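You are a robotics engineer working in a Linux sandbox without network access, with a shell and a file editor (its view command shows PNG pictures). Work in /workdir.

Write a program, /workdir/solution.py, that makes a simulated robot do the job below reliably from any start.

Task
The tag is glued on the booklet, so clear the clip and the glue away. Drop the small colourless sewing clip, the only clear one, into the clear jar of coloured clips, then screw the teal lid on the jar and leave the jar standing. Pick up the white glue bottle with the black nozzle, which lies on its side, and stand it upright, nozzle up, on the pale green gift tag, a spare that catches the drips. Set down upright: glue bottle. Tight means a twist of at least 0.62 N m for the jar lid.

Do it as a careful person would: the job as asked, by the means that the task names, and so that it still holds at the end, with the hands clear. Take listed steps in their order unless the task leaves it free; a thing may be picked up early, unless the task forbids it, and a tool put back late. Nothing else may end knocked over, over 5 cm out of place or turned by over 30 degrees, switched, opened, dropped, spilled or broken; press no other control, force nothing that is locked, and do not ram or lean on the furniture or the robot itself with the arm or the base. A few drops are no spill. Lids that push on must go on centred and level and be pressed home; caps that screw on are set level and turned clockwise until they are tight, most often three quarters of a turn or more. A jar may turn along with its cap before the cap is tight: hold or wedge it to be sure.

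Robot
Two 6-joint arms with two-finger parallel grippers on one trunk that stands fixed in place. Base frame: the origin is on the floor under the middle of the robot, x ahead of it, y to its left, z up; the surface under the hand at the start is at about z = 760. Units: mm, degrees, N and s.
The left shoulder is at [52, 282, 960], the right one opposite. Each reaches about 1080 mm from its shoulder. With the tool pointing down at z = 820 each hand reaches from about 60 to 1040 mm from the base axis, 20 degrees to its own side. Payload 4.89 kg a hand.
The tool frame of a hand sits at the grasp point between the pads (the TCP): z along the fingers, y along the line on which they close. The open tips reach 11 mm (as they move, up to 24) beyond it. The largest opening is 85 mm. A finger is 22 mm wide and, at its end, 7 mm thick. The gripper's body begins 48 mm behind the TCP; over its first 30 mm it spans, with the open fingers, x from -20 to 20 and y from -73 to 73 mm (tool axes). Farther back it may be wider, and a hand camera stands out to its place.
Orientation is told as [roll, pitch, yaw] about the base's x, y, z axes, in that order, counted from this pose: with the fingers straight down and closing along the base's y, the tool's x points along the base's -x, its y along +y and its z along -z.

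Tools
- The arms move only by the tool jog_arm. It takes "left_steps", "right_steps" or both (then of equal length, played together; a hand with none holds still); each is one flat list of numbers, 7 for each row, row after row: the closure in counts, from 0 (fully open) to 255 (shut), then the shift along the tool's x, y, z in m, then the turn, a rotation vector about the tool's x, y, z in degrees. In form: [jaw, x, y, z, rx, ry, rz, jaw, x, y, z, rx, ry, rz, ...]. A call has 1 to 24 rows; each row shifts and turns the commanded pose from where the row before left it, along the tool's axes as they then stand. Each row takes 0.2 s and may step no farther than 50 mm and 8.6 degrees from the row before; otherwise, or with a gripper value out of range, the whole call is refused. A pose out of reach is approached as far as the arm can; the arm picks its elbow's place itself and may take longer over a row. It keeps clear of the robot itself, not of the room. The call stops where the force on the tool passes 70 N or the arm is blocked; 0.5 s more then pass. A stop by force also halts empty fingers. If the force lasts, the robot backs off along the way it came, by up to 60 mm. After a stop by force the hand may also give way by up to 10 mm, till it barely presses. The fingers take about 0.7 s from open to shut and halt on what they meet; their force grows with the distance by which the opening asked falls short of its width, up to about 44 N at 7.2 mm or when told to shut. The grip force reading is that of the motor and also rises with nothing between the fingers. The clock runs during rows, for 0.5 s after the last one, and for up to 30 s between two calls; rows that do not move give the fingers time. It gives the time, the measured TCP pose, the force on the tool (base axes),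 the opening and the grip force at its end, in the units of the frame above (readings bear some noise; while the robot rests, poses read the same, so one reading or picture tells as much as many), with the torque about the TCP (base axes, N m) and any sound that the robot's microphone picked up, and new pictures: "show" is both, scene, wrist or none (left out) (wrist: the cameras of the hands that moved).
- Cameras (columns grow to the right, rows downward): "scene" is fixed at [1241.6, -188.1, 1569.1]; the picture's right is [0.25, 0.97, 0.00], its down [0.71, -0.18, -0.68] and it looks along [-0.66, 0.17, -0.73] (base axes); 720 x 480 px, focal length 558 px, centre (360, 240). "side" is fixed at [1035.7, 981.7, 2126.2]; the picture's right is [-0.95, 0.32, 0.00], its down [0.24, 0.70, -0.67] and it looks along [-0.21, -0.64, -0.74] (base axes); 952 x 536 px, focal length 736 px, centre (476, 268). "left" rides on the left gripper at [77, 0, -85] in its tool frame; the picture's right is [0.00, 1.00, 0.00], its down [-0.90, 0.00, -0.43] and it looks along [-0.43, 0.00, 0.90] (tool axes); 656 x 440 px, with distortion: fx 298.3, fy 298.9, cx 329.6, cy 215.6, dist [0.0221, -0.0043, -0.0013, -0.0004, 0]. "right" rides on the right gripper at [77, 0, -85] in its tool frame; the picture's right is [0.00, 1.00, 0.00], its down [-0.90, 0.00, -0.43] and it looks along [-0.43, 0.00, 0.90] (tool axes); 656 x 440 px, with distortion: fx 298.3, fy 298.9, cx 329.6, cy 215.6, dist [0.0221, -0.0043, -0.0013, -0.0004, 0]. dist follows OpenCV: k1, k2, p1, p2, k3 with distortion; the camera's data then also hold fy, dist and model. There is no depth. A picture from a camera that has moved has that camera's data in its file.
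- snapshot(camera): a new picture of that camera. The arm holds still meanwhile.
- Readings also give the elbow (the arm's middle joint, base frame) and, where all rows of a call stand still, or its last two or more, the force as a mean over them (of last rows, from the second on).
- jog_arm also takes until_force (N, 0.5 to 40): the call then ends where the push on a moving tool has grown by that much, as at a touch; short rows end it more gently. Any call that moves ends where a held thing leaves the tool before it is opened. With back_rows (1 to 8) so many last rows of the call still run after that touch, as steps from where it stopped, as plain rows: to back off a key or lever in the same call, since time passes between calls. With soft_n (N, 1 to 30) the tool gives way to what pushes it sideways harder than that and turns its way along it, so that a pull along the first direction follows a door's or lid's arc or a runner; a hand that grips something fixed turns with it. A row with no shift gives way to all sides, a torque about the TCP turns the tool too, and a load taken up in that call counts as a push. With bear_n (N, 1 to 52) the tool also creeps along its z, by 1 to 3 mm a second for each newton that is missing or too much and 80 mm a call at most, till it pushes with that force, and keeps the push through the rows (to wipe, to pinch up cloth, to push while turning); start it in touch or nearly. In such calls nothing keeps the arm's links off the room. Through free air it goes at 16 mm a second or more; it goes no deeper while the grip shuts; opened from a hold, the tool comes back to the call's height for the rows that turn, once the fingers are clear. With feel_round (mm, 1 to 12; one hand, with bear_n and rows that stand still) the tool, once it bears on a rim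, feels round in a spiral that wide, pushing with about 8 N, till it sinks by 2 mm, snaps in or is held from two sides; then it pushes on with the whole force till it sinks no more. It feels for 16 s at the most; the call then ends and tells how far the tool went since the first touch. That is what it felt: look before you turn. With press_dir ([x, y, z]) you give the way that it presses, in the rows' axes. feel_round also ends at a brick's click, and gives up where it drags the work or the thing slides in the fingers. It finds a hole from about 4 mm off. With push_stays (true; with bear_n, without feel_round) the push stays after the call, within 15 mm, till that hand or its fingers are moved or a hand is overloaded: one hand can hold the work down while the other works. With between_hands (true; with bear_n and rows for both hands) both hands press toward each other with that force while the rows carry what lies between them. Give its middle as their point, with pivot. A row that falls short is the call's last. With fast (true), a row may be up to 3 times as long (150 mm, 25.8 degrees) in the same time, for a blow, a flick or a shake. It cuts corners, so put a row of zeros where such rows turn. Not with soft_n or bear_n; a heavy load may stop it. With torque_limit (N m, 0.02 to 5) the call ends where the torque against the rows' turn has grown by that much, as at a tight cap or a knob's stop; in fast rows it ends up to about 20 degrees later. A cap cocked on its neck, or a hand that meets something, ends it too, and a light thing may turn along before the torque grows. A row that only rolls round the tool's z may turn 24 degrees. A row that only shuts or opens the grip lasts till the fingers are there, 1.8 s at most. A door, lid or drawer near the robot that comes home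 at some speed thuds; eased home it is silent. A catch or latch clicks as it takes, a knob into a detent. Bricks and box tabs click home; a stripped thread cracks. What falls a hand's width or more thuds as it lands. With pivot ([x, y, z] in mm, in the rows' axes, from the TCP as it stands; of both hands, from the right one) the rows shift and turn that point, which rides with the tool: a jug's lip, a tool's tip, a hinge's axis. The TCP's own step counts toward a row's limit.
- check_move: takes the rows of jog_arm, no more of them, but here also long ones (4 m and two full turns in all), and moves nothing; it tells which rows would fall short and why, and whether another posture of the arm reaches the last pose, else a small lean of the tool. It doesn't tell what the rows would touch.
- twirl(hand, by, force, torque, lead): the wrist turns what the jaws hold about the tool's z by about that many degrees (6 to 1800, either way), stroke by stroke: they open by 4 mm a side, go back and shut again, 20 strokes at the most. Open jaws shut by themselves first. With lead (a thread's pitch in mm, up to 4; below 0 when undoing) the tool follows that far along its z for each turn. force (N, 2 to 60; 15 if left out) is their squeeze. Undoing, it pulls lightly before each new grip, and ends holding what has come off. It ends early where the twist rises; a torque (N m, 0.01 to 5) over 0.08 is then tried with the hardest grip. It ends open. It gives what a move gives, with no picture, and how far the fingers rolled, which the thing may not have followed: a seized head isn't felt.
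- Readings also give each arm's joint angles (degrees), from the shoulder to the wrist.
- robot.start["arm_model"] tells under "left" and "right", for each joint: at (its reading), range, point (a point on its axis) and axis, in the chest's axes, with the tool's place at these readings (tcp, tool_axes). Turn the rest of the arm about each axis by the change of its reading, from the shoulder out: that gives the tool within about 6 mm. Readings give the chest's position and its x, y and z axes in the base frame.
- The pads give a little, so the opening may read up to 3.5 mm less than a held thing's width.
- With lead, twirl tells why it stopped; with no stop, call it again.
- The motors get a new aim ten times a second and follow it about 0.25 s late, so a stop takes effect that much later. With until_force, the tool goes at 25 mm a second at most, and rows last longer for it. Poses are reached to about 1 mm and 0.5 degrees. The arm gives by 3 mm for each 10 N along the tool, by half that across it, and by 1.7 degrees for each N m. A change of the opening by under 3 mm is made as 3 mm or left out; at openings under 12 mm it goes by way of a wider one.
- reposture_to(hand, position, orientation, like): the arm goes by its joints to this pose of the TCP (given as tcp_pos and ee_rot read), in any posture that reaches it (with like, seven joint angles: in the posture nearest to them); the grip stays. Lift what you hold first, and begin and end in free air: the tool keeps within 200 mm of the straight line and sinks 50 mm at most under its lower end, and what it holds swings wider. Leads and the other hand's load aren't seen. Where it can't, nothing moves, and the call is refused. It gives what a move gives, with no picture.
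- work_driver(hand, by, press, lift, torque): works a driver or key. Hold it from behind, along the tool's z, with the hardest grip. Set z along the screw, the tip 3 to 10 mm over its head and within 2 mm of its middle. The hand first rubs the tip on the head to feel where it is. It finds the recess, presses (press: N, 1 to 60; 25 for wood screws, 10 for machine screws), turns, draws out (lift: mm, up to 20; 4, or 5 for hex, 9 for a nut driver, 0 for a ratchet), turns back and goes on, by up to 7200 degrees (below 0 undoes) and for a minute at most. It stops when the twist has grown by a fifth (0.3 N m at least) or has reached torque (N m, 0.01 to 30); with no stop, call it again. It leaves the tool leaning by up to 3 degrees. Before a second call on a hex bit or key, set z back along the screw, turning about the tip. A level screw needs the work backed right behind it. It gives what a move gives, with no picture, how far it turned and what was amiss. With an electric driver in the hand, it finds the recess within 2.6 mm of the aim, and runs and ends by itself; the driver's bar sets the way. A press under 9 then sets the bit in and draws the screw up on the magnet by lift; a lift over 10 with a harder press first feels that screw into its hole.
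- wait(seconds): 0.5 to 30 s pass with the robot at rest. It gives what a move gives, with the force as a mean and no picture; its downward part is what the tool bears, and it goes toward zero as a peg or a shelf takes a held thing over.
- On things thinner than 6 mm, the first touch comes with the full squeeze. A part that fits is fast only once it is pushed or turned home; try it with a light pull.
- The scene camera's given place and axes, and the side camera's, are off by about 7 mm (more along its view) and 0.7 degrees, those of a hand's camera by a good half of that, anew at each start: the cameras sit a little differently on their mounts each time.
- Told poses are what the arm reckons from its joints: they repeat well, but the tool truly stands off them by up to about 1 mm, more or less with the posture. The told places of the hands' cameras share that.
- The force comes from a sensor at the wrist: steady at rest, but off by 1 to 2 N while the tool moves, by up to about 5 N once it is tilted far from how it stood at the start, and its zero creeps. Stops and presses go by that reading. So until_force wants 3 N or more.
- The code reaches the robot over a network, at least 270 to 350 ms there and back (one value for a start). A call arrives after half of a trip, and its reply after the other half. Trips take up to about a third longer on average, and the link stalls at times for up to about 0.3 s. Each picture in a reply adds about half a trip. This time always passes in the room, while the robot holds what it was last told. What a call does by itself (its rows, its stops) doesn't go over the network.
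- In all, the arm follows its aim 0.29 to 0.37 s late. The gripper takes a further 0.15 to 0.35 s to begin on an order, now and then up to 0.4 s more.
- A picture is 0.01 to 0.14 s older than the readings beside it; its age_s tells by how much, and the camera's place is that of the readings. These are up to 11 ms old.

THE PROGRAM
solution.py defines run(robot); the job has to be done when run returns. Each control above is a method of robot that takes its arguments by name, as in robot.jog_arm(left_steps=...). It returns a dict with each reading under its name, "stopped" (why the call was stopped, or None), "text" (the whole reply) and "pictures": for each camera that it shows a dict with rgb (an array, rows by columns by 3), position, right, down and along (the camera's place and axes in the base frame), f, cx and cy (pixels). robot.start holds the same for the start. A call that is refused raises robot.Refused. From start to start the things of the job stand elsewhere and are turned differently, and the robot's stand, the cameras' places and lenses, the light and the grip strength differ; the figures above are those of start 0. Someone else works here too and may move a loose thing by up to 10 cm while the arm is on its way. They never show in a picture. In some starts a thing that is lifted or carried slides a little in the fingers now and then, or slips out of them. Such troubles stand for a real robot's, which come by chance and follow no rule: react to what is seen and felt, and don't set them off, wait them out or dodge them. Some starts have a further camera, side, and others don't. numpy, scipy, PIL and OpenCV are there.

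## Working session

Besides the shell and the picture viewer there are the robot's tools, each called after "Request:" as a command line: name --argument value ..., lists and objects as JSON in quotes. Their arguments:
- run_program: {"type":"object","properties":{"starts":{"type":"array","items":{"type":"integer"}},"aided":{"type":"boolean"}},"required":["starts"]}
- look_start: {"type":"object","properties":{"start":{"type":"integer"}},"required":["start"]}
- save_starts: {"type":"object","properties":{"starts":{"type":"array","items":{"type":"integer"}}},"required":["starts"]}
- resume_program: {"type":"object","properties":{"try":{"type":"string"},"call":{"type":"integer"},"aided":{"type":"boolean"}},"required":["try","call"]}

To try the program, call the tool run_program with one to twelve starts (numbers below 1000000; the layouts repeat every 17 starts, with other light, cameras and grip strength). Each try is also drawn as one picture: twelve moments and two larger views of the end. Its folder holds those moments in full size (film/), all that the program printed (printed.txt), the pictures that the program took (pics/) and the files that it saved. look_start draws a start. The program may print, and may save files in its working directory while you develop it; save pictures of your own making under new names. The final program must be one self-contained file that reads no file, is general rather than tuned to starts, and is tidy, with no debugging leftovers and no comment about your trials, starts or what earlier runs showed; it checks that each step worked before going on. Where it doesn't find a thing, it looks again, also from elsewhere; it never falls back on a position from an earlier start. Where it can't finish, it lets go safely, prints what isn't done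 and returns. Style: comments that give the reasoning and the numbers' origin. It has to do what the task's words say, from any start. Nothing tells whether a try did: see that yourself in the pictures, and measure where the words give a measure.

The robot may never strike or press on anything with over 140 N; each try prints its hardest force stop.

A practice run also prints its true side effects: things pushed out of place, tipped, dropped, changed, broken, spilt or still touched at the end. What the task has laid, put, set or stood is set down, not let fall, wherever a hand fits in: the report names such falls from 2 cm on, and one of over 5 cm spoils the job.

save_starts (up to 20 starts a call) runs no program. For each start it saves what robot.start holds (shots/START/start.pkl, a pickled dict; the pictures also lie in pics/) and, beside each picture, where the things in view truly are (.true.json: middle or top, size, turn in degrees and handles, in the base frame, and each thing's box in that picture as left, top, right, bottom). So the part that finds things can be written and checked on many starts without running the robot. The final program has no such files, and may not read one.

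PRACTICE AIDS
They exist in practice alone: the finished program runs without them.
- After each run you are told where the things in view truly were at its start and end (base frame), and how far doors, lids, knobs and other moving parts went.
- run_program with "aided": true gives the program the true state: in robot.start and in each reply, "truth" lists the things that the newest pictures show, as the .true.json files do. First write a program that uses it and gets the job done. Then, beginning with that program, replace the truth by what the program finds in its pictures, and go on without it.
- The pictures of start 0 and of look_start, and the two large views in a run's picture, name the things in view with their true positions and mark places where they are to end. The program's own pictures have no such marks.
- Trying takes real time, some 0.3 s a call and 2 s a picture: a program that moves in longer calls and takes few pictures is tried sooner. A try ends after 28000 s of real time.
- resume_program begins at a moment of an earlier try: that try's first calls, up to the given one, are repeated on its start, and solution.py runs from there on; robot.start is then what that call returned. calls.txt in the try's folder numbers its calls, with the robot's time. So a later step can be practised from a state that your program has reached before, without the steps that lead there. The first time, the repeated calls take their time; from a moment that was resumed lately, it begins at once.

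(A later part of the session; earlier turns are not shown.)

```bash
cd /workdir && cat dev/p3_view.py dev/p4_find.py
```

```text
# ---------------------------------------------------------------------------------------------
# Pictures

class View:
    """A hand camera's picture and the pose that it was taken from."""

    def __init__(self, picture, hand_pos, hand_rot, opening, mount):
        # Ratios of the colours don't change with the exposure, which swings widely from view to view.
        logs = np.log(cv2.GaussianBlur(np.asarray(picture["rgb"], np.float32), (0, 0), 0.7) + 4)
        self.red, self.blue = logs[..., 0] - logs[..., 1], logs[..., 2] - logs[..., 1]
        self.light = np.ascontiguousarray(logs[..., 1])
        self.lens = np.array([[picture["f"], 0, picture["cx"]],
                              [0, picture.get("fy", picture["f"]), picture["cy"]], [0, 0, 1]], float)
        self.distortion = np.array(picture.get("dist", [0] * 5), float)
        self.hand_pos, self.hand_rot, self.opening = hand_pos, hand_rot, opening
        self.mount_at(mount)
        self.clear = self.past_the_hand()

    def mount_at(self, mount):
        """The mount is the camera's place and its rotation vector, both in the tool frame."""
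        self.pos = self.hand_pos + self.hand_rot @ mount[:3]
        self.rot = self.hand_rot @ turn(mount[3:], 1.0)

    def balance(self, desk_tint):
        """Counts colours from the desk's, which takes out the cast of the light and the camera."""
        self.red -= desk_tint[0]
        self.blue -= desk_tint[1]

    def pixels(self, points):
        """Column and row of each point; far outside the picture for points that the lens doesn't take in."""
        local = (np.asarray(points, float) - self.pos) @ self.rot
        depth = np.maximum(local[..., 2], 1.0)
        x, y = np.clip(local[..., 0] / depth, -1.8, 1.8), np.clip(local[..., 1] / depth, -1.8, 1.8)
        k1, k2, p1, p2, k3 = self.distortion
        r2 = x * x + y * y
        radial = 1 + r2 * (k1 + r2 * (k2 + r2 * k3))
        x, y = (x * radial + 2 * p1 * x * y + p2 * (r2 + 2 * x * x),
                y * radial + p1 * (r2 + 2 * y * y) + 2 * p2 * x * y)
        return np.stack([x, y], -1) * self.lens.diagonal()[:2] + self.lens[:2, 2]

    def on_level(self, pixels, z):
        """Where the rays through these pixels meet the level z."""
        flat = cv2.undistortPoints(np.asarray(pixels, float).reshape(-1, 1, 2), self.lens, self.distortion)[:, 0]
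        rays = np.column_stack([flat, np.ones(len(flat))]) @ self.rot.T
        return self.pos + rays * ((z - self.pos[2]) / rays[:, 2:])

    def past_the_hand(self):
        """Mask of the pixels that the hand itself doesn't hide: each finger, from tip to knuckle, and the palm."""
        mask = np.ones(self.light.shape, np.uint8)
        inner, tip = self.opening / 2 - 3, tip_reach(self.opening) + 3
        parts = [[(x, y, -48) for x in (-24, 24) for y in (-75, 75)]]
        for side in (-1, 1):
            parts.append([(x, side * y, z) for x in (-14, 14) for y in (inner, inner + 14) for z in (tip, tip - 45)])
            parts.append([(x, side * y, z) for x in (-22, 22)
                          for y, z in ((inner - 4, tip - 40), (inner + 28, tip - 40), (80, -30), (80, -60), (5, -60))])
        for part in parts:
            corners = self.pixels(self.hand_pos + np.array(part) @ self.hand_rot.T)
            cv2.fillConvexPoly(mask, cv2.convexHull(corners.astype(np.int32)), 0)
        return mask

    def sample(self, points):
        """Red, blue and light at a two-dimensional array of points, and which of them are in sight."""
        where = self.pixels(points).astype(np.float32)
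        red, blue, light, clear = (cv2.remap(image, where, None, cv2.INTER_LINEAR)
                                   for image in (self.red, self.blue, self.light, self.clear * 255))
        return red, blue, light, clear == 255


class Plan:
    """A square of a level as a view shows it, redrawn from straight above with `cell` mm to the pixel.

    Rows run along the base's x and columns along its y. What lies in that level has its true size.
    """

    def __init__(self, view, middle, half, z, cell=1.0):
        self.view, self.z, self.cell = view, z, cell
        self.corner = np.asarray(middle[:2], float) - half
        rows, columns = np.mgrid[:int(2 * half / cell) + 1, :int(2 * half / cell) + 1]
        self.points = self.place(np.stack([columns, rows], -1))
        self.red, self.blue, self.light, self.seen = view.sample(self.points)

    def place(self, pixels):
        flat = self.corner + self.cell * np.asarray(pixels, float)[..., ::-1]
        return np.concatenate([flat, np.full(flat.shape[:-1] + (1,), self.z)], -1)


def find_mount(views, told):
    """A camera's true mount, from views of the mat with the hand turned different ways.

    The told mount is off by some 4 mm, too much for a clip 10 mm wide or a lid with under 1 mm of play.
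    With the true one all views put each mark of the mat's print in the same place.
    """
    mount = told
    for search in (26, 5):      # mm: first twice the worst error, then only what is left of it
        for view in views:
            view.mount_at(mount)
        plans = [Plan(view, (880.0, 0.0), 260, MAT) for view in views]
        pairs = [(a.view, b.view, *common_marks(a, b, search)) for a, b in itertools.combinations(plans, 2)]
        pairs = [pair for pair in pairs if len(pair[2])]
        if len(pairs) < 2:
            raise Trouble("the views have too little in common to check the camera's mount")

        def misses(trial):
            for view in views:
                view.mount_at(trial)
            apart_by = [(a.on_level(in_a, MAT) - b.on_level(in_b, MAT))[:, :2].ravel() for a, b, in_a, in_b in pairs]
            return np.r_[np.concatenate(apart_by), (trial - told) / [8, 8, 8, 0.8, 0.8, 0.8]]

        for tolerance in (4.0, 1.0, 0.3):       # marks on things that stand above the mat drop out
            mount = least_squares(misses, mount, loss="cauchy", f_scale=tolerance).x
    if np.sum(np.abs(misses(mount)) < 0.6) < 60:
        raise Trouble("the views do not agree on the camera's mount")
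    return mount


def common_marks(a, b, search):
    """Pixels, in the views of the two plans, of patches that both show; a patch counts only if it is unlike
    its surroundings, which rules out the bare grid."""
    half = 16
    grey_a, grey_b = (cv2.GaussianBlur(plan.light - 4.5, (0, 0), 0.8) for plan in (a, b))
    both = ndimage.minimum_filter(a.seen & b.seen, 2 * half + 9, mode="constant")
    edge = half + search
    both[:edge], both[-edge:], both[:, :edge], both[:, -edge:] = False, False, False, False
    corners = cv2.goodFeaturesToTrack(grey_a, 150, 0.01, 12, mask=both.astype(np.uint8), blockSize=11)
    in_a, in_b = [], []
    for x, y in [] if corners is None else corners[:, 0].astype(int):
        likeness = cv2.matchTemplate(grey_b[y - edge:y + edge + 1, x - edge:x + edge + 1],
                                     grey_a[y - half:y + half + 1, x - half:x + half + 1], cv2.TM_CCOEFF_NORMED)
        _, best, _, (i, j) = cv2.minMaxLoc(likeness)
        if best < 0.8 or not (0 < i < 2 * search and 0 < j < 2 * search):
            continue
        shift = [i - search + vertex(likeness[j, i - 1:i + 2]), j - search + vertex(likeness[j - 1:j + 2, i])]
        likeness[max(j - 4, 0):j + 5, max(i - 4, 0):i + 5] = 0
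        if likeness.max() < best - 0.05:
            in_a.append(a.view.pixels(a.place((x, y))))
            in_b.append(b.view.pixels(b.place(np.add((x, y), shift))))
    return in_a, in_b


def vertex(three):
    """Offset from the middle one of three values to the top of the parabola through them."""
    return float(0.5 * (three[0] - three[2]) / min(three[0] - 2 * three[1] + three[2], -1e-9))


# ---------------------------------------------------------------------------------------------
# The things
#
# Sizes and colours were measured in the hand cameras' pictures. `red` and `blue` are the logs of
# R/G and B/G, less the desk's: white is (-0.18, 0), the pale green tag (-0.24, -0.09), the teal lid
# (-0.9, 0.1), the clear clip (-0.11, 0), pink paper (0.09, 0.04), the yellow tag (-0.07, -0.29).
# `light` is the log of G; against the desk the mat is -0.5, the clip 0.5 and white 1.0.

WORK_MIDDLE, WORK_HALF = (800.0, 0.0), 480.0        # the part of the desk that the hands can reach
CLIP_LENGTH, CLIP_WIDTH = 27.0, 10.0
JAR_RADIUS, JAR_HEIGHT = 29.0, 66.0
JAR_GLINTS = [(46.5, 28.5, 90), (54.2, 21.8, 180)]  # height, radius, and arc either side of the camera
LID_RADIUS, LID_HEIGHT = 26.0, 12.0
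LID_PROFILE = [(0.0, 25.1), (10.3, 25.7), (12.7, 24.5)]      # height and radius, fitted to its silhouettes
BOTTLE_RADIUS, BOTTLE_LENGTH = 19.0, 148.0
BODY_PROFILE = [(0.0, 17.0), (2.5, BOTTLE_RADIUS), (100.0, BOTTLE_RADIUS), (106.0, 17.0), (110.0, 13.0)]
CAP_MIDDLE = 119.0                                  # from the bottle's base


def disc(diameter):
    return cv2.getStructuringElement(cv2.MORPH_ELLIPSE, (int(diameter) | 1,) * 2)


def opened(image, diameter):
    """The image without its bright features narrower than the diameter."""
    return cv2.morphologyEx(image.astype(np.uint8 if image.dtype == bool else np.float32), cv2.MORPH_OPEN, disc(diameter))


def blobs(mask, least, most=np.inf):
    """The connected parts of a mask with an area within these bounds, holes filled."""
    outlines, _ = cv2.findContours(mask.astype(np.uint8), cv2.RETR_EXTERNAL, cv2.CHAIN_APPROX_NONE)
    for outline in outlines:
        if least <= cv2.contourArea(outline) <= most:
            yield cv2.drawContours(np.zeros(mask.shape, np.uint8), [outline], -1, 1, -1), outline[:, 0]


def box_of(plan, outline):
    """Middle, length, width and azimuth of the smallest rectangle round an outline in a plan."""
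    corners = plan.place(cv2.boxPoints(cv2.minAreaRect(outline)))
    short, long = sorted((corners[1] - corners[0], corners[2] - corners[1]), key=np.linalg.norm)
    return corners.mean(0), np.linalg.norm(long) + plan.cell, np.linalg.norm(short) + plan.cell, azimuth(long)


def lathed(profile, foot, axis):
    """Points on a round body, given as (height, radius) pairs."""
    across = unit(np.cross(axis, [0.3, 0.5, 0.8] if abs(axis[2]) < 0.4 else [1.0, 0.0, 0.0]))
    angles = np.radians(np.arange(0, 360, 10))[:, None]
    ring = np.cos(angles) * across + np.sin(angles) * np.cross(axis, across)
    return np.vstack([foot + height * axis + radius * ring for height, radius in profile])


def fit_outline(view, outline, body, guess, leeway):
    """Places a convex body so that its silhouette runs along an outline in the picture.

    body(values) gives its points; leeway is how far each value is expected to lie from the guess.
    Returns the values and the share of the silhouette's visible edge that the outline bears out.
    """
    free = cv2.erode(view.clear, disc(7), borderValue=0)
    edge = outline[free[outline[:, 1], outline[:, 0]] > 0].astype(float)
    if len(edge) < 30:
        return guess, 0.0

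    def hull_of(values):
        points = view.pixels(body(values))
        return points[cv2.convexHull(points.astype(np.float32), returnPoints=False)[:, 0]]

    def misses(values):
        hull = hull_of(values)
        sides = np.roll(hull, -1, 0) - hull
        normals = sides[:, ::-1] * (1, -1) / np.maximum(np.linalg.norm(sides, axis=1), 1e-9)[:, None]
        outside = (edge @ normals.T - np.sum(hull * normals, 1)).max(1) + 1.0       # an outline's pixels lie inside
        return np.r_[outside, (values - guess) / leeway]

    values = guess = np.asarray(guess, float)
    for tolerance in (8.0, 1.5):
        values = least_squares(misses, values, loss="cauchy", f_scale=tolerance, max_nfev=40).x
    drawn = cv2.polylines(np.zeros_like(free), [np.round(hull_of(values)).astype(np.int32)], True, 1) & free
    far_from_edge = np.ones_like(free)
    far_from_edge[outline[:, 1], outline[:, 0]] = 0
    distances = cv2.distanceTransform(far_from_edge, cv2.DIST_L2, 3)[drawn > 0]
    allowed = max(2.0, 1.5 * view.lens[0, 0] / np.linalg.norm(body(values).mean(0) - view.pos))     # 1.5 mm
    return values, float(np.mean(distances <= allowed)) if len(distances) >= 30 else 0.0


def in_sight(view, points):
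    """The share of these points that the view shows."""
    return float(view.sample(points[None])[3].mean())


def teal_outlines(view):
    teal = (view.red < -0.3) & (view.blue > -0.05) & (view.blue < 0.25) & (view.clear > 0)
    return [outline for _, outline in blobs(opened(teal, 3), 250)]


def find_lid(view, foot=DESK):
    """The middle of the lid's lower edge, if it lies level at that height, or None."""
    found = []
    for outline in teal_outlines(view):
        guess = view.on_level(outline, foot + LID_HEIGHT / 2)
        if not 40 < np.ptp(guess[:, :2], axis=0).max() < 85:
            continue
        place, share = fit_outline(view, outline, lambda v: lathed(LID_PROFILE, at(v, foot), UP),
                                   guess.mean(0)[:2], 20.0)
        if share > 0.7 and in_sight(view, lathed(LID_PROFILE, at(place, foot), UP)) > 0.7:
            found.append((share, at(place, foot)))
    return max(found, key=lambda item: item[0])[1] if found else None


def glint_strength(view, middles):
    """For each trial place of the jar, how well the two thin bright rings show that its glass makes where
    it bends: round the shoulder, on the camera's side only, and round the foot of the neck."""
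    total, count = 0.0, 0
    facing = azimuth(view.pos - middles.mean(0))
    for height, radius, arc in JAR_GLINTS:
        ring = np.array([heading(facing + angle) for angle in range(-arc, arc, 5)])
        samples = [view.sample(middles[:, None] + height * UP + r * ring) for r in (radius - 2, radius, radius + 2)]
        inside, on, outside = (sample[2] for sample in samples)
        seen = samples[0][3] & samples[2][3]
        total = total + np.sum(np.clip(on - np.maximum(inside, outside), -0.05, 0.15) * seen, 1)
        count += len(ring)
    return total / count


def jar_near(view, place, reach):
    """The best place for the jar within reach of a place, and how strongly its rings show there."""
    for half, step in ((reach, 1.0), (1.0, 0.2)):
        steps = np.arange(-half, half + step / 2, step)
        middles = place + np.array([(x, y, 0.0) for x in steps for y in steps])
        strengths = glint_strength(view, middles)
        place = middles[np.argmax(strengths)]
    return place, float(strengths.max())


def find_jar(view):
    """The middle of the open jar's foot, or None: a small patch of strong reds with the rings round it."""
    plan = Plan(view, WORK_MIDDLE, WORK_HALF, DESK + 14, 2.0)
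    reds = cv2.morphologyEx(((plan.red > 0.3) & plan.seen).astype(np.uint8), cv2.MORPH_CLOSE, disc(7))
    found = []
    for _, outline in blobs(reds, 25, 500):
        place, strength = jar_near(view, at(box_of(plan, outline)[0], DESK), 16)
        if strength > 0.015:
            found.append((strength, place))
    return max(found, key=lambda item: item[0])[1] if found else None


def find_clips(view, middle=WORK_MIDDLE, half=WORK_HALF):
    """What might be the clear clip, the likeliest first, as (misfit, place, azimuth of its length).

    It shows as a solid colourless bar, lighter than all round it. Thinner things, like the mat's lines and
    figures, are taken out first, and so are wider ones.
    """
    plan = Plan(view, middle, half, MAT + 4, 1.0 if half > 150 else 0.5)
    solid = opened(plan.light, 5 / plan.cell)
    lighter = solid - opened(solid, 21 / plan.cell)
    found = []
    for level in (0.15, 0.3, 0.5, 0.7):         # from a clip on the desk to one on the black mat
        for blob, outline in blobs((lighter > level) & plan.seen, 130 / plan.cell ** 2, 600 / plan.cell ** 2):
            place, length, width, direction = box_of(plan, outline)
            inside = blob > 0
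            around = (cv2.dilate(blob, disc(10 / plan.cell)) > 0) & (cv2.dilate(blob, disc(4 / plan.cell)) == 0)
            red, blue = plan.red[inside], plan.blue[inside]
            colourless = np.mean((np.abs(red + 0.11) < 0.09) & (np.abs(blue) < 0.08))
            contrast = np.median(plan.light[inside]) - plan.light[around]
            if colourless < 0.8 or not plan.seen[around].all() or np.mean(contrast > 0.15) < 0.6:
                continue
            # The jaw stands up to 12 mm high, so the clip looks longer or wider when seen at a slant.
            slant = (place - view.pos)[:2] / (view.pos[2] - MAT)
            extra_length, extra_width = (7 * abs(slant @ heading(direction + a)[:2]) for a in (0, 90))
            fill = inside.sum() * plan.cell ** 2 / (length * width)
            misfit = np.linalg.norm([(length - CLIP_LENGTH - extra_length) / (3 + extra_length / 2),
                                     (width - CLIP_WIDTH - extra_width) / (2 + extra_width / 2),
                                     (fill - 0.88) / 0.1, (np.median(red) + 0.11) / 0.04, np.median(blue) / 0.05])
            if misfit < 3.5:
                found.append((float(misfit), place, direction))
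    found.sort(key=lambda item: item[0])
    return [item for i, item in enumerate(found) if all(apart(item[1], other[1]) > 12 for other in found[:i])]


def find_tag(view):
    """The middle of the pale green tag, 63 by 55 mm, or None."""
    plan = Plan(view, WORK_MIDDLE, WORK_HALF, DESK, 1.5)
    # An overexposed tag comes out white, so its size counts too and the greenest is taken.
    pale = (plan.red < -0.14) & (plan.blue > -0.19) & (plan.blue < 0.05) & plan.seen
    found = []
    for blob, outline in blobs(opened(pale, 5), 2500 / plan.cell ** 2, 4000 / plan.cell ** 2):
        place, length, width, _ = box_of(plan, outline)
        green = -np.median(plan.blue[blob > 0])
        burnt_out = np.median(plan.light[blob > 0]) > np.log(250)
        whole = plan.seen[cv2.dilate(blob, disc(5)) > 0].all()
        if whole and abs(length - 64) < 6 and abs(width - 56) < 6 and (green > 0.045 or burnt_out):
            found.append((green, place))
    return max(found, key=lambda item: item[0])[1] if found else None


def white_outlines(view):
    """Outlines of the large white things. The label's letters may notch them, which the fit bears."""
    white = (view.red < -0.09) & (view.red > -0.4) & (view.blue > -0.07) & (view.blue < 0.12) & (view.clear > 0)
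    if white.sum() < 500:
        return []
    white &= view.light > np.percentile(view.light[white], 95) - 0.6
    white = cv2.morphologyEx(white.astype(np.uint8), cv2.MORPH_CLOSE, disc(3))
    return [outline for _, outline in blobs(opened(white, 7), 700)]


def has_cap(view, base, axis):
    """Whether something black shows where the cap of a bottle in this pose would be."""
    facing = unit(np.cross(axis, np.cross(view.pos - base, axis)))
    spots = np.array([[base + along * axis + radius * facing for along in (middle - 3, middle, middle + 3)]
                      for middle, radius in ((CAP_MIDDLE, 14.0), (12.0, BOTTLE_RADIUS))])
    _, _, light, seen = view.sample(spots)
    return bool(seen[0].all() and np.median(light[0]) < (np.median(light[1]) if seen[1].all() else 5.3) - 1.1)


def find_lying_bottle(view, floor=MAT):
    """The middle of the base and the direction of the nozzle, or None."""
    z, found = floor + BOTTLE_RADIUS, []
    for outline in white_outlines(view):
        flat = view.on_level(outline, z)[:, :2]
        middle = (flat.min(0) + flat.max(0)) / 2
        length = np.linalg.svd(flat - flat.mean(0), full_matrices=False)[2][0]
        if not 85 < np.ptp(flat @ length) < 190:
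            continue
        for direction in (azimuth(length), azimuth(-length)):
            (x, y, angle), share = fit_outline(
                view, outline, lambda v: lathed(BODY_PROFILE, at(v, z) - 55 * heading(v[2]), heading(v[2])),
                [*middle, direction], 20.0)
            base, axis = at((x, y), z) - 55 * heading(angle), heading(angle)
            if share > 0.6 and has_cap(view, base, axis) and in_sight(view, lathed(BODY_PROFILE[:1], base, axis)) > 0.7:
                found.append((share, base, axis))
    return max(found, key=lambda item: item[0])[1:] if found else None


def find_near(view, outlines, profile, foot, axis):
    """Foot and axis of a round body at the fingers, or None. It is expected in about the given pose, but
    may have slid along the pads or tipped between them."""
    expected = np.zeros_like(view.clear)
    cv2.fillConvexPoly(expected, cv2.convexHull(view.pixels(lathed(profile, foot, axis)).astype(np.int32)), 1)
    expected = cv2.erode(expected, disc(9))
    outlines = [outline for outline in outlines
                if np.sum(cv2.fillPoly(np.zeros_like(expected), [outline], 1) & expected) > 0.2 * cv2.contourArea(outline)]
    if not outlines:
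        return None
    middle = foot + axis * profile[-1][0] / 2

    def pose(values):
        tipped = turn(view.hand_rot[:, 1], values[3])
        return middle + values[:3] + tipped @ (foot - middle), tipped @ axis

    values, share = fit_outline(view, np.vstack(outlines), lambda v: lathed(profile, *pose(v)), np.zeros(4), 5.0)
    dbg("near", values, share)
    return pose(values) if share > 0.6 else None


def find_upright_bottle(view, base, axis):
    """Base and axis of an upright bottle close in front of the hand, or None.

    It is in the hand's shadow there and no lighter than the desk, so its two straight sides are sought as edges.
    How far apart they show tells how near it is at each height, and so how it leans.
    """
    across = view.hand_rot[:, 1]
    ahead = np.cross(axis, across)
    heights = np.arange(6.0, 96.0, 2.0)
    best = np.zeros(3)
    for spans, steps in (((4, 12, 14), (0.5, 1.0, 1.0)), ((0.5, 1, 1), (0.25, 0.25, 0.25))):
        trials = best + np.array(list(itertools.product(*(np.arange(-a, a + b / 2, b) for a, b in zip(spans, steps)))))
        aside, nearer, lean = trials.T[..., None, None]
        middles = base + heights[:, None] * axis + aside * across + (nearer + np.radians(lean) * (heights[:, None] - 40)) * ahead
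        sight = middles - view.pos
        sight -= (sight @ axis)[..., None] * axis
        distance = np.linalg.norm(sight, axis=-1, keepdims=True)
        to_side = np.cross(axis, sight) / np.sqrt(distance ** 2 - BOTTLE_RADIUS ** 2)
        strengths = []
        for side in (-1, 1):
            inner, outer = (view.sample(middles + side * (BOTTLE_RADIUS + by) * to_side) for by in (-0.7, 0.7))
            step = np.abs(inner[2] - outer[2]) + 2 * np.abs(inner[0] - outer[0])
            seen = outer[3] & outer[3][len(trials) // 2]
            strengths.append(np.sum(np.minimum(step, 0.3) * seen, 1) / np.maximum(seen.sum(1), 12))
        best = trials[np.argmax(strengths[0] + strengths[1])]
    dbg("upright", best, strengths[0].max(), strengths[1].max())
    if min(strengths[0].max(), strengths[1].max()) < 0.1:
        return None
    aside, nearer, lean = best
    return base + aside * across + (nearer - 40 * np.radians(lean)) * ahead, unit(axis + np.radians(lean) * ahead)


def depth_on_tag(view, place):
    """How far a place lies inside the green tag's edge; the bottle may hide the middle of the tag."""
    plan = Plan(view, place, 60, DESK)
    green = opened((plan.red < -0.16) & (plan.blue < -0.045) & (plan.blue > -0.19) & plan.seen, 5)
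    if green.sum() < 200:
        return -np.inf
    return cv2.pointPolygonTest(cv2.convexHull(cv2.findNonZero(green)), (60.0, 60.0), True)


def bare_desk(view):
    """A function that gives, for points, the distance to the nearest spot that isn't seen to be bare desk."""
    plan = Plan(view, WORK_MIDDLE, WORK_HALF, DESK, 4.0)
    red, blue, light = (cv2.medianBlur(image, 3) for image in (plan.red, plan.blue, plan.light))
    bare = (np.abs(red) < 0.08) & (np.abs(blue) < 0.1) & plan.seen
    if bare.any():
        bare &= np.abs(light - np.median(light[bare])) < 0.35
    room = ndimage.distance_transform_edt(np.pad(bare, 1))[1:-1, 1:-1] * plan.cell
    return lambda points: ndimage.map_coordinates(room, ((points[:, :2] - plan.corner) / plan.cell).T, order=1)
```

```bash
cd /workdir && cat dev/p5_hand.py && sed -n 1,290p dev/p6_job.py
```

```text
# ---------------------------------------------------------------------------------------------
# The hands

class Hand(Arm):
    """An arm with its camera, and what its fingers hold."""

    def __init__(self, robot, readings, side):
        super().__init__(robot, readings, side)
        told = robot.start["pictures"][side]
        axes = np.column_stack([told["right"], told["down"], told["along"]])
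        self.mount = np.r_[self.rot.T @ (told["position"] - self.pos), rotation_between(self.rot, axes)]
        self.desk_tint = None
        self.taken_at = None        # the pose in which the held thing last rested on something

    def look(self):
        self.readings.update(self.robot.wait(seconds=0.5))      # the arm settles, so the pose fits the picture
        picture = self.robot.snapshot(camera=self.side)["pictures"][self.side]
        view = View(picture, self.pos, self.rot, self.opening, self.mount)
        if self.desk_tint is not None:
            view.balance(self.desk_tint)
        dbg_view(self, picture)
        return view

    def survey(self, over):
        """Four views of the arm's half of the desk. The first survey also calibrates the camera.

        The first view takes in the desk's near strip; the others show the mat with the hand turned three ways.
        """
        self.set_opening(WIDE_OPEN)
        views = []
        for x, y, height, yaw in ((620, 200, 260, 0), (830, 160, 190, 0), (840, 150, 200, -90), (780, 60, 200, 90)):
            self.travel(np.array([x, y * self.outward, DESK + height]), pointing_down(yaw * self.outward), over)
            views.append(self.look())
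        if self.desk_tint is None:
            self.mount = find_mount(views, self.mount)
            strip = Plan(views[0], (680.0, 200.0 * self.outward), 100, DESK, 2.0)       # mostly bare desk
            self.desk_tint = np.median(strip.red[strip.seen]), np.median(strip.blue[strip.seen])
            dbg_mount(self)
            for view in views:
                view.balance(self.desk_tint)
        return views

    def viewpoint(self, point, distance, yaws):
        """A pose within reach from which the camera has the point well above the fingers in its picture."""
        sight = unit([-0.21, 0.0, 1.0])         # 12 degrees off the fingers' direction: about row 145 of 440
        outwards = heading(azimuth(point - self.points[0]))
        for lean, yaw in itertools.product((0, 15, 30, 45), yaws):
            rot = turn(np.cross(outwards, UP), lean) @ pointing_down(yaw)
            pos = point - rot @ (self.mount[:3] + distance * sight)
            if self.solve(pos, rot) is not None:
                return pos, rot
        return None

    def look_at(self, point, distance, over, yaws=(0, -45, 45, -90, 90)):
        pose = self.viewpoint(point, distance, yaws)
        if pose is None:
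            raise Trouble(f"the {self.side} camera cannot get a view of {np.round(point)}")
        self.travel(*pose, over)
        return self.look()

    def grasp(self, what, least, most):
        """Shuts the fingers; the opening tells whether the thing is between them."""
        self.set_opening(0)
        self.taken_at = self.pos, self.rot
        dbg("grasp", what, self.opening, self.pos)
        if not least <= self.opening <= most:
            raise Trouble(f"the fingers shut to {self.opening:.0f} mm, which is not the {what}")

    def holds(self):
        return self.taken_at is not None and self.opening > 3

    def release(self, opening):
        self.set_opening(opening)
        self.taken_at = None

    def back_off(self, distance):
        self.move(self.pos - distance * self.rot[:, 2], step=15.0)

    def set_down(self, pos, rot, play):
        """Lowers what is held till it rests; it should do so within `play` of this pose."""
        self.move(pos + (play + 2) * UP, rot, step=12.0)
        touched = self.feel(pos - play * UP, rot)
        dbg("set_down", touched, self.pos - pos, self.read("wrist_force"), self.read("wrist_torque"))
        if not touched or not self.holds():
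            raise Trouble("nothing was felt to take the weight")
        self.taken_at = self.pos, self.rot


def hand_points(opening):
    """Points on the hand in the tool frame: the fingertips, and all the rest.

    The fingers and the palm are as the task gives them; the camera's housing, the box opposite it and the
    wrist were measured in the scene camera's pictures.
    """
    half, tip = opening / 2, tip_reach(opening)
    tips = [(x, side * y, z) for side in (-1, 1) for x in (-11, 0, 11)
            for y, z in ((half, tip), (half + 7, tip), (half + 11, tip - 20))]
    rest = [(x, side * y, z) for side in (-1, 1) for x in (-20, 20)
            for y, z in ((half + 24, tip - 42), (58 + half / 3, -48), (73, -75), (30, -48), (0, -48))]
    rest += itertools.product((63, 83, 103), (-20, 0, 20), (-118, -98, -78))
    rest += [(x, y, z) for x, z in ((-44, -72), (-51, -112)) for y in (-16, 16)]
    rest += [(*(40 * heading(angle))[:2], z) for angle in range(0, 360, 45) for z in (-100, -140, -190, -240)]
    return np.array(tips, float), np.array(rest, float)


def gap_to(points, foot, axis, length, radius):
    """The least distance from the points to a cylinder."""
    along = (points - foot) @ axis
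    beside = np.linalg.norm(points - foot - along[:, None] * axis, axis=1) - radius
    beyond = np.maximum(along - length, -along)
    return float(np.hypot(np.maximum(beside, 0), np.maximum(beyond, 0)).min())


def between(start, end, count):
    """Evenly spaced poses that lead from one pose to another."""
    spin = rotation_between(start[1], end[1])
    return [(start[0] + (end[0] - start[0]) * k / count, start[1] @ turn(spin, k / count)) for k in range(1, count + 1)]


def raised(pose, by):
    return pose[0] + by * UP, pose[1]


def drawn_back(pose, by):
    return pose[0] - by * pose[1][:, 2], pose[1]


# ---------------------------------------------------------------------------------------------
# The job

ATTEMPTS = 6                # for each step; a thing may be moved or slip more than once
SAFE = DESK + 135           # TCP height at which the fingertips, and a lid in them, clear the jar by 40 mm

CLIP_OPENING = 22.0
LID_OPENING = 66.0
LID_BELOW_TCP = 24.0        # the fingertips then end 3 mm above the lid's lower edge, clear of the jar's shoulder
NECK_DEPTH = 7.0            # a centred lid slips this far over the neck before the threads meet
THREAD_PITCH = 3.8
TWIST_ENOUGH = 0.62 + 0.08  # what the task asks, and what the wrist's reading may be off by
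TWIST_WANTED = 0.85         # well over that, and under the 1.1 at which the fingers slip round the lid
TWIST_PER_DEGREE = 0.045    # once the lid is home; it is mostly the two arms that give
STROKE = 84.0               # farther round, the knuckles would meet the holding hand's camera
HOLD_HEIGHT, HOLD_DIP, HOLD_SHORT = 29.0, 17.0, 8.0     # the holding hand stays under the turning hand's fingers
HOLD_STAND_OFF = 55.0       # its fingertips are then 20 mm short of the glass

BOTTLE_OPENING = 62.0
BOTTLE_SET_BACK = 12.0      # TCP short of the bottle's axis, so that the fingertips stay off what it lies on
STAND_LEAN = 35.0           # the hand then dips as much when the bottle is upright, and its wrist clears the desk
STAND_GRIP = 68.0           # above the bottle's weight, and high enough for the camera under the hand


class Job:
    def __init__(self, robot):
        readings = dict(robot.start)
        self.left, self.right = self.hands = [Hand(robot, readings, side) for side in ("left", "right")]
        self.out = set(self.hands)          # the hands that are not parked
        self.clips = []                     # (misfit, place, azimuth) of what may be the clear clip
        self.jar = self.lid = self.tag = None       # middles of their undersides, as last seen
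        self.bottle = None                  # middle of its base, and the nozzle's direction
        self.lid_seated = False
        self.turned = 0.0

    # ---- looking, and keeping clear

    def over(self):
        """The TCP's height for crossing the desk."""
        upright = self.bottle is not None and self.bottle[1][2] > 0.5
        return DESK + BOTTLE_LENGTH + 70 if upright else SAFE

    def use(self, *hands):
        """Parks the hands that are not named."""
        for hand in self.hands:
            if hand in self.out and hand not in hands:
                hand.park(self.over())
        self.out = set(hands)

    def note(self, view):
        """Keeps the places of all that a view shows."""
        for name, finder in (("lid", find_lid), ("jar", find_jar), ("tag", find_tag), ("bottle", find_lying_bottle)):
            found = None if self.lid_seated and name in ("lid", "jar") else finder(view)
            if found is not None:
                setattr(self, name, found)
                dbg("  saw", name, found)

    def survey(self):
        """Looks over the whole desk with both hands."""
        self.clips = []
        for hand in sorted(self.hands, key=lambda hand: hand not in self.out):
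            self.use(hand)
            for view in hand.survey(self.over()):
                self.note(view)
                self.clips += find_clips(view)
        self.clips.sort(key=lambda clip: clip[0])

    def nearer_hand(self, place):
        return min(self.hands, key=lambda hand: apart(hand.points[0], place))

    def locate(self, name, hand):
        """Finds a thing afresh: from above where it was, then from other sides, then all over the desk."""
        last = getattr(self, name)
        setattr(self, name, None)
        try:
            if last is not None:
                point = last[0] + 60 * last[1] if name == "bottle" else last
                # From 340 mm the view spans the 100 mm that the thing may have been moved.
                for distance, yaws in ((340, (0, 45, -45)), (300, (90, 45, 0)), (300, (-90, -45, 0))):
                    self.use(hand)
                    self.note(hand.look_at(point, distance, self.over(), yaws))
                    if getattr(self, name) is not None:
                        return
            self.survey()
            if getattr(self, name) is None:
                raise Trouble(f"the {name} is nowhere to be seen")
        finally:
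            if getattr(self, name) is None:
                setattr(self, name, last)

    def room(self, poses, opening, ignore=(), load=None, floor=DESK + 12):
        """The least gap that the hand, and its load (points in the tool frame), leave to the jar, the lid and the
        bottle in these poses; zero if the hand's body comes lower than the floor given."""
        solids = []
        if self.jar is not None and "jar" not in ignore:
            solids.append((self.jar, UP, JAR_HEIGHT + 5, JAR_RADIUS))
        if self.lid is not None and "lid" not in ignore and not self.lid_seated:
            solids.append((self.lid, UP, LID_HEIGHT, LID_RADIUS))
        if self.bottle is not None and "bottle" not in ignore:
            solids += [(*self.bottle, CAP_MIDDLE + 6, BOTTLE_RADIUS), (*self.bottle, BOTTLE_LENGTH, 3.0)]
        tips, rest = hand_points(opening)
        if any((pos + rest @ rot.T)[:, 2].min() < floor for pos, rot in poses):
            return 0.0
        local = np.vstack([tips, rest] + ([] if load is None else [load]))
        points = np.vstack([pos + local @ rot.T for pos, rot in poses])
        return min((gap_to(points, *solid) for solid in solids), default=np.inf)

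    def let_go(self):
        """Sets down what is held where it last rested, and draws both hands clear; the jar's holder last."""
        for hand in sorted(self.out, key=lambda hand: hand.rot[2, 2]):
            if hand.holds() and np.linalg.norm(hand.pos - hand.taken_at[0]) > 8:
                pos, rot = hand.taken_at
                over = max(hand.pos[2], SAFE - 20)
                hand.move(at(hand.pos, over))
                hand.move(at(pos, over), rot)
                hand.move(pos + 20 * UP)
                hand.feel(pos - 15 * UP)
            low = hand.pos[2] < SAFE - 10
            hand.release(min(max(hand.opening + 14, CLIP_OPENING), WIDE_OPEN))
            if low:
                hand.back_off(60)
            hand.park(self.over())
        self.out = set()

    # ---- the clip

    def clip_grasp(self, place, direction):
        """The hand, pose, opening and the clip's place in the tool frame for the plainest grasp within reach.

        Far out on the mat the hand has to lean: best along the clip, where a corner of each pad still gets down
        to it. It may also stand askew, since the closing pads turn so light a thing square.
        """
        leans = sorted(itertools.product((0, -15, 15, -30, 30), (0, -12, 12, -24, 24, -36, 36), (0, -7, 7)),
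                       key=lambda lean: abs(lean[0]) / 15 + abs(lean[1]) / 18 + abs(lean[2]) / 5)
        hands = sorted(self.hands, key=lambda hand: apart(hand.points[0], place) - 60 * (hand in self.out))
        direction = (direction + 90) % 180 - 90
        for gap in (4.0, 0.1):
            for (skew, pitch, roll), hand, flip in itertools.product(leans, hands, (0, 180)):
                rot = pointing_down(direction + skew + flip) @ turn((0, 1, 0), pitch) @ turn((1, 0, 0), roll)
                opening = CLIP_OPENING + CLIP_LENGTH * abs(np.sin(np.radians(skew)))
                corner = -np.sign(rot[2, 0]) * min(10.0, abs(pitch) / 2)
                held = np.array([corner, 0.0, tip_reach(CLIP_WIDTH)])
                pose = at(place, MAT) - rot @ held, rot
                pose = raised(pose, MAT - (pose[0] + hand_points(opening)[0] @ rot.T)[:, 2].min())
                if (self.room([pose], opening, floor=DESK + 30) >= gap
                        and hand.reaches(raised(pose, 60), raised(pose, -5)) is not None):
                    return hand, pose, opening, held
        raise Trouble("neither hand can get at the clip")

    def come_to_clip(self):
        """Brings a hand over the clip, and returns its grasp once a close look from there confirms it."""
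        searches = 0
        for _ in range(14):
            if not self.clips:
                searches += 1
                if searches > 2:
                    break
                self.survey()
                continue
            _, place, direction = self.clips[0]
            self.clips = [clip for clip in self.clips if apart(clip[1], place) > 15]
            try:
                hand, pose, opening, held = self.clip_grasp(place, direction)
            except Trouble:
                continue
            dbg("clip", place, direction, hand.side, pose[0], held)
            self.use(hand)
            hand.set_opening(60)        # wide, so that the camera sees between the fingers
            hover = raised(pose, 55)
            hand.travel(*hover, self.over() if apart(hand.pos, hover[0]) > 20 else hover[0][2])
            close = [clip for clip in find_clips(hand.look(), place, 130) if clip[0] < 2.2]
            dbg("  close", close)
            if close and apart(close[0][1], place) < 4 and abs((close[0][2] - direction + 90) % 180 - 90) < 12:
                return hand, (pose[0] + at(close[0][1] - place, 0), pose[1]), opening, held
            if not close:
                # Not there, or no longer: a wider view shows whether it has been moved.
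                close = [clip for clip in find_clips(hand.look_at(place, 300, self.over()), place, 160)
                         if clip[0] < 2.2 and apart(clip[1], place) > 15]
            self.clips = close[:2] + self.clips
        raise Trouble("the clear clip is nowhere to be seen")

    def drop_clip(self):
        if self.jar is None:
            self.locate("jar", self.left)
        hand, pose, opening, held = self.come_to_clip()
        self.clips.insert(0, (0.0, pose[0] + pose[1] @ held, azimuth(pose[1][:, 0])))     # for another attempt
        hand.set_opening(opening)
        hand.move(*raised(pose, 16), step=12.0)
        if not hand.feel(*raised(pose, -6)) or hand.pos[2] > pose[0][2] + 3.5:
            raise Trouble("the fingertips did not come down beside the clip")
        hand.move(hand.pos + UP)        # just off the mat, so that the fingers can close
        hand.grasp("clip", 5.0, 15.0)
        hand.rise(SAFE - 25)

        # The opening fingers would jam in the 40 mm mouth, so they stay just above it; a clip that was taken
        # by the pads' corner hangs up to 8 mm lower than they do.
        above = 3.0 + 0.8 * abs(held[0])
        yaw = self.come_to_jar(hand, held)
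        rot = pointing_down(yaw)
        mouth = self.jar + (JAR_HEIGHT + above) * UP - rot @ held
        hand.move(mouth + 14 * UP, rot, step=12.0)
        if hand.feel(mouth):
            hand.move(hand.pos + 2 * UP)
        place, strength = jar_near(hand.look(), self.jar, 6)
        dbg("at mouth", place - self.jar, strength, hand.pos - mouth)
        if strength < 0.01 or apart(place, self.jar) > 4 or not hand.holds():
            raise Trouble("the clip is not over the jar's mouth")
        hand.release(CLIP_WIDTH + 8)
        hand.rise(SAFE)
        hand.set_opening(WIDE_OPEN)

        # The clip can hardly be seen among the others, but it would be on the desk had it missed.
        self.clips = [clip for clip in find_clips(hand.look_at(self.jar, 260, self.over()), self.jar, 110)
                      if clip[0] < 2.0 and JAR_RADIUS + 6 < apart(clip[1], self.jar) < 100]
        if self.clips:
            raise Trouble("the clip lies beside the jar")

    def come_to_jar(self, hand, held):
        """Carries a load to above the open jar, till a look from there confirms the jar's place; returns the yaw."""
        for _ in range(5):
            yaws = sorted(range(-90, 91, 30), key=abs)
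            poses = [(at(self.jar, SAFE - 15) - pointing_down(yaw) @ at(held, 0), pointing_down(yaw)) for yaw in yaws]
            choice = next((k for k, pose in enumerate(poses) if hand.reaches(pose, raised(pose, -40)) is not None), None)
            if choice is None:
                raise Trouble(f"the jar is out of the {hand.side} hand's reach")
            hand.travel(*poses[choice], SAFE - 15, step=25.0)
            found = find_jar(hand.look())
            dbg("over jar", found, self.jar)
            if found is None:
                found = find_jar(hand.look_at(self.jar, 340, SAFE))
                if found is None:
                    raise Trouble("the jar is no longer in sight")
            elif apart(found, self.jar) < 6:
                self.jar = found
                return yaws[choice]
            self.jar = found
        raise Trouble("the jar's place could not be confirmed")

    # ---- the lid

    def plan_screwing(self):
        """Which hand holds the jar and from where, and which turns the lid from which yaw.

        The holder comes in low from its own side. The turning hand keeps its camera on the far side of the jar
        from it, and its knuckles 45 degrees or more round from the holder's camera.
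        """
        plans = []
        for holder, bearing in itertools.product(self.hands, range(90, 141, 5)):
            turner = self.left if holder is self.right else self.right
            bearing *= -holder.outward
            hold = self.holding_pose(bearing)
            way = [(hold[0] - back * heading(bearing), hold[1]) for back in (HOLD_STAND_OFF, HOLD_STAND_OFF / 2, 0)]
            gap = self.room(way, WIDE_OPEN, ["jar"], floor=DESK + 6)
            top = at(self.jar, DESK + JAR_HEIGHT + LID_BELOW_TCP)
            first = bearing - 180 + STROKE / 2
            strokes = [(top + rise * UP, pointing_down(first - by)) for rise, by in ((45, 0), (-10, 0), (-10, STROKE))]
            if (gap > 1 and holder.reaches(raised(way[0], 110), *way) is not None and turner.reaches(*strokes) is not None
                    and (self.lid_seated or self.lid_grasp(turner, first) is not None)):
                # Best is a holder with room to both sides and its wrist well above the desk.
                wrist = holder.forward(holder.solve(*hold))[2][3, 2] - DESK
                plans.append((2 * min(gap, 20) + min(wrist, 160) - abs(abs(bearing) - 110) / 5 + 5 * (holder is self.right),
                              holder, bearing, turner, first))
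        if not plans:
            raise Trouble("the hands cannot both get at the jar")
        return max(plans, key=lambda plan: plan[0])[1:]

    def holding_pose(self, bearing):
        rot = tool_axes(heading(bearing) - np.tan(np.radians(HOLD_DIP)) * UP, UP)
        return at(self.jar, DESK + HOLD_HEIGHT) - HOLD_SHORT * heading(bearing), rot

    def hold_jar(self, holder, bearing):
        """Takes the jar from the side, checking its place on the way in, since a touch would only push it."""
        holder.set_opening(WIDE_OPEN)
        pos, rot = self.holding_pose(bearing)
        holder.travel(pos - HOLD_STAND_OFF * heading(bearing) + 80 * UP, rot, self.over())
        for height in (80, 0):
            pos, rot = self.holding_pose(bearing)
            if holder.feel(pos - HOLD_STAND_OFF * heading(bearing) + height * UP, rot, force=8.0, step=12.0):
                raise Trouble("the holding hand met something on its way to the jar")
            self.jar_in(holder.look(), 8)
        holder.move(*self.holding_pose(bearing), step=12.0)
        holder.grasp("jar", 2 * JAR_RADIUS - 5, 2 * JAR_RADIUS + 2)

    def lid_grasp(self, hand, yaw):
        """A grasp on the lid from above, as near to this yaw as the things beside it allow, or None."""
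        poses = ((self.lid + LID_BELOW_TCP * UP, pointing_down(yaw + by)) for by in sorted(range(-180, 180, 15), key=abs))
        return next((pose for pose in poses if self.room([pose], LID_OPENING, ["lid"]) > 5
                     and hand.reaches(raised(pose, 45), pose) is not None), None)

    def pick_lid(self, hand, yaw):
```

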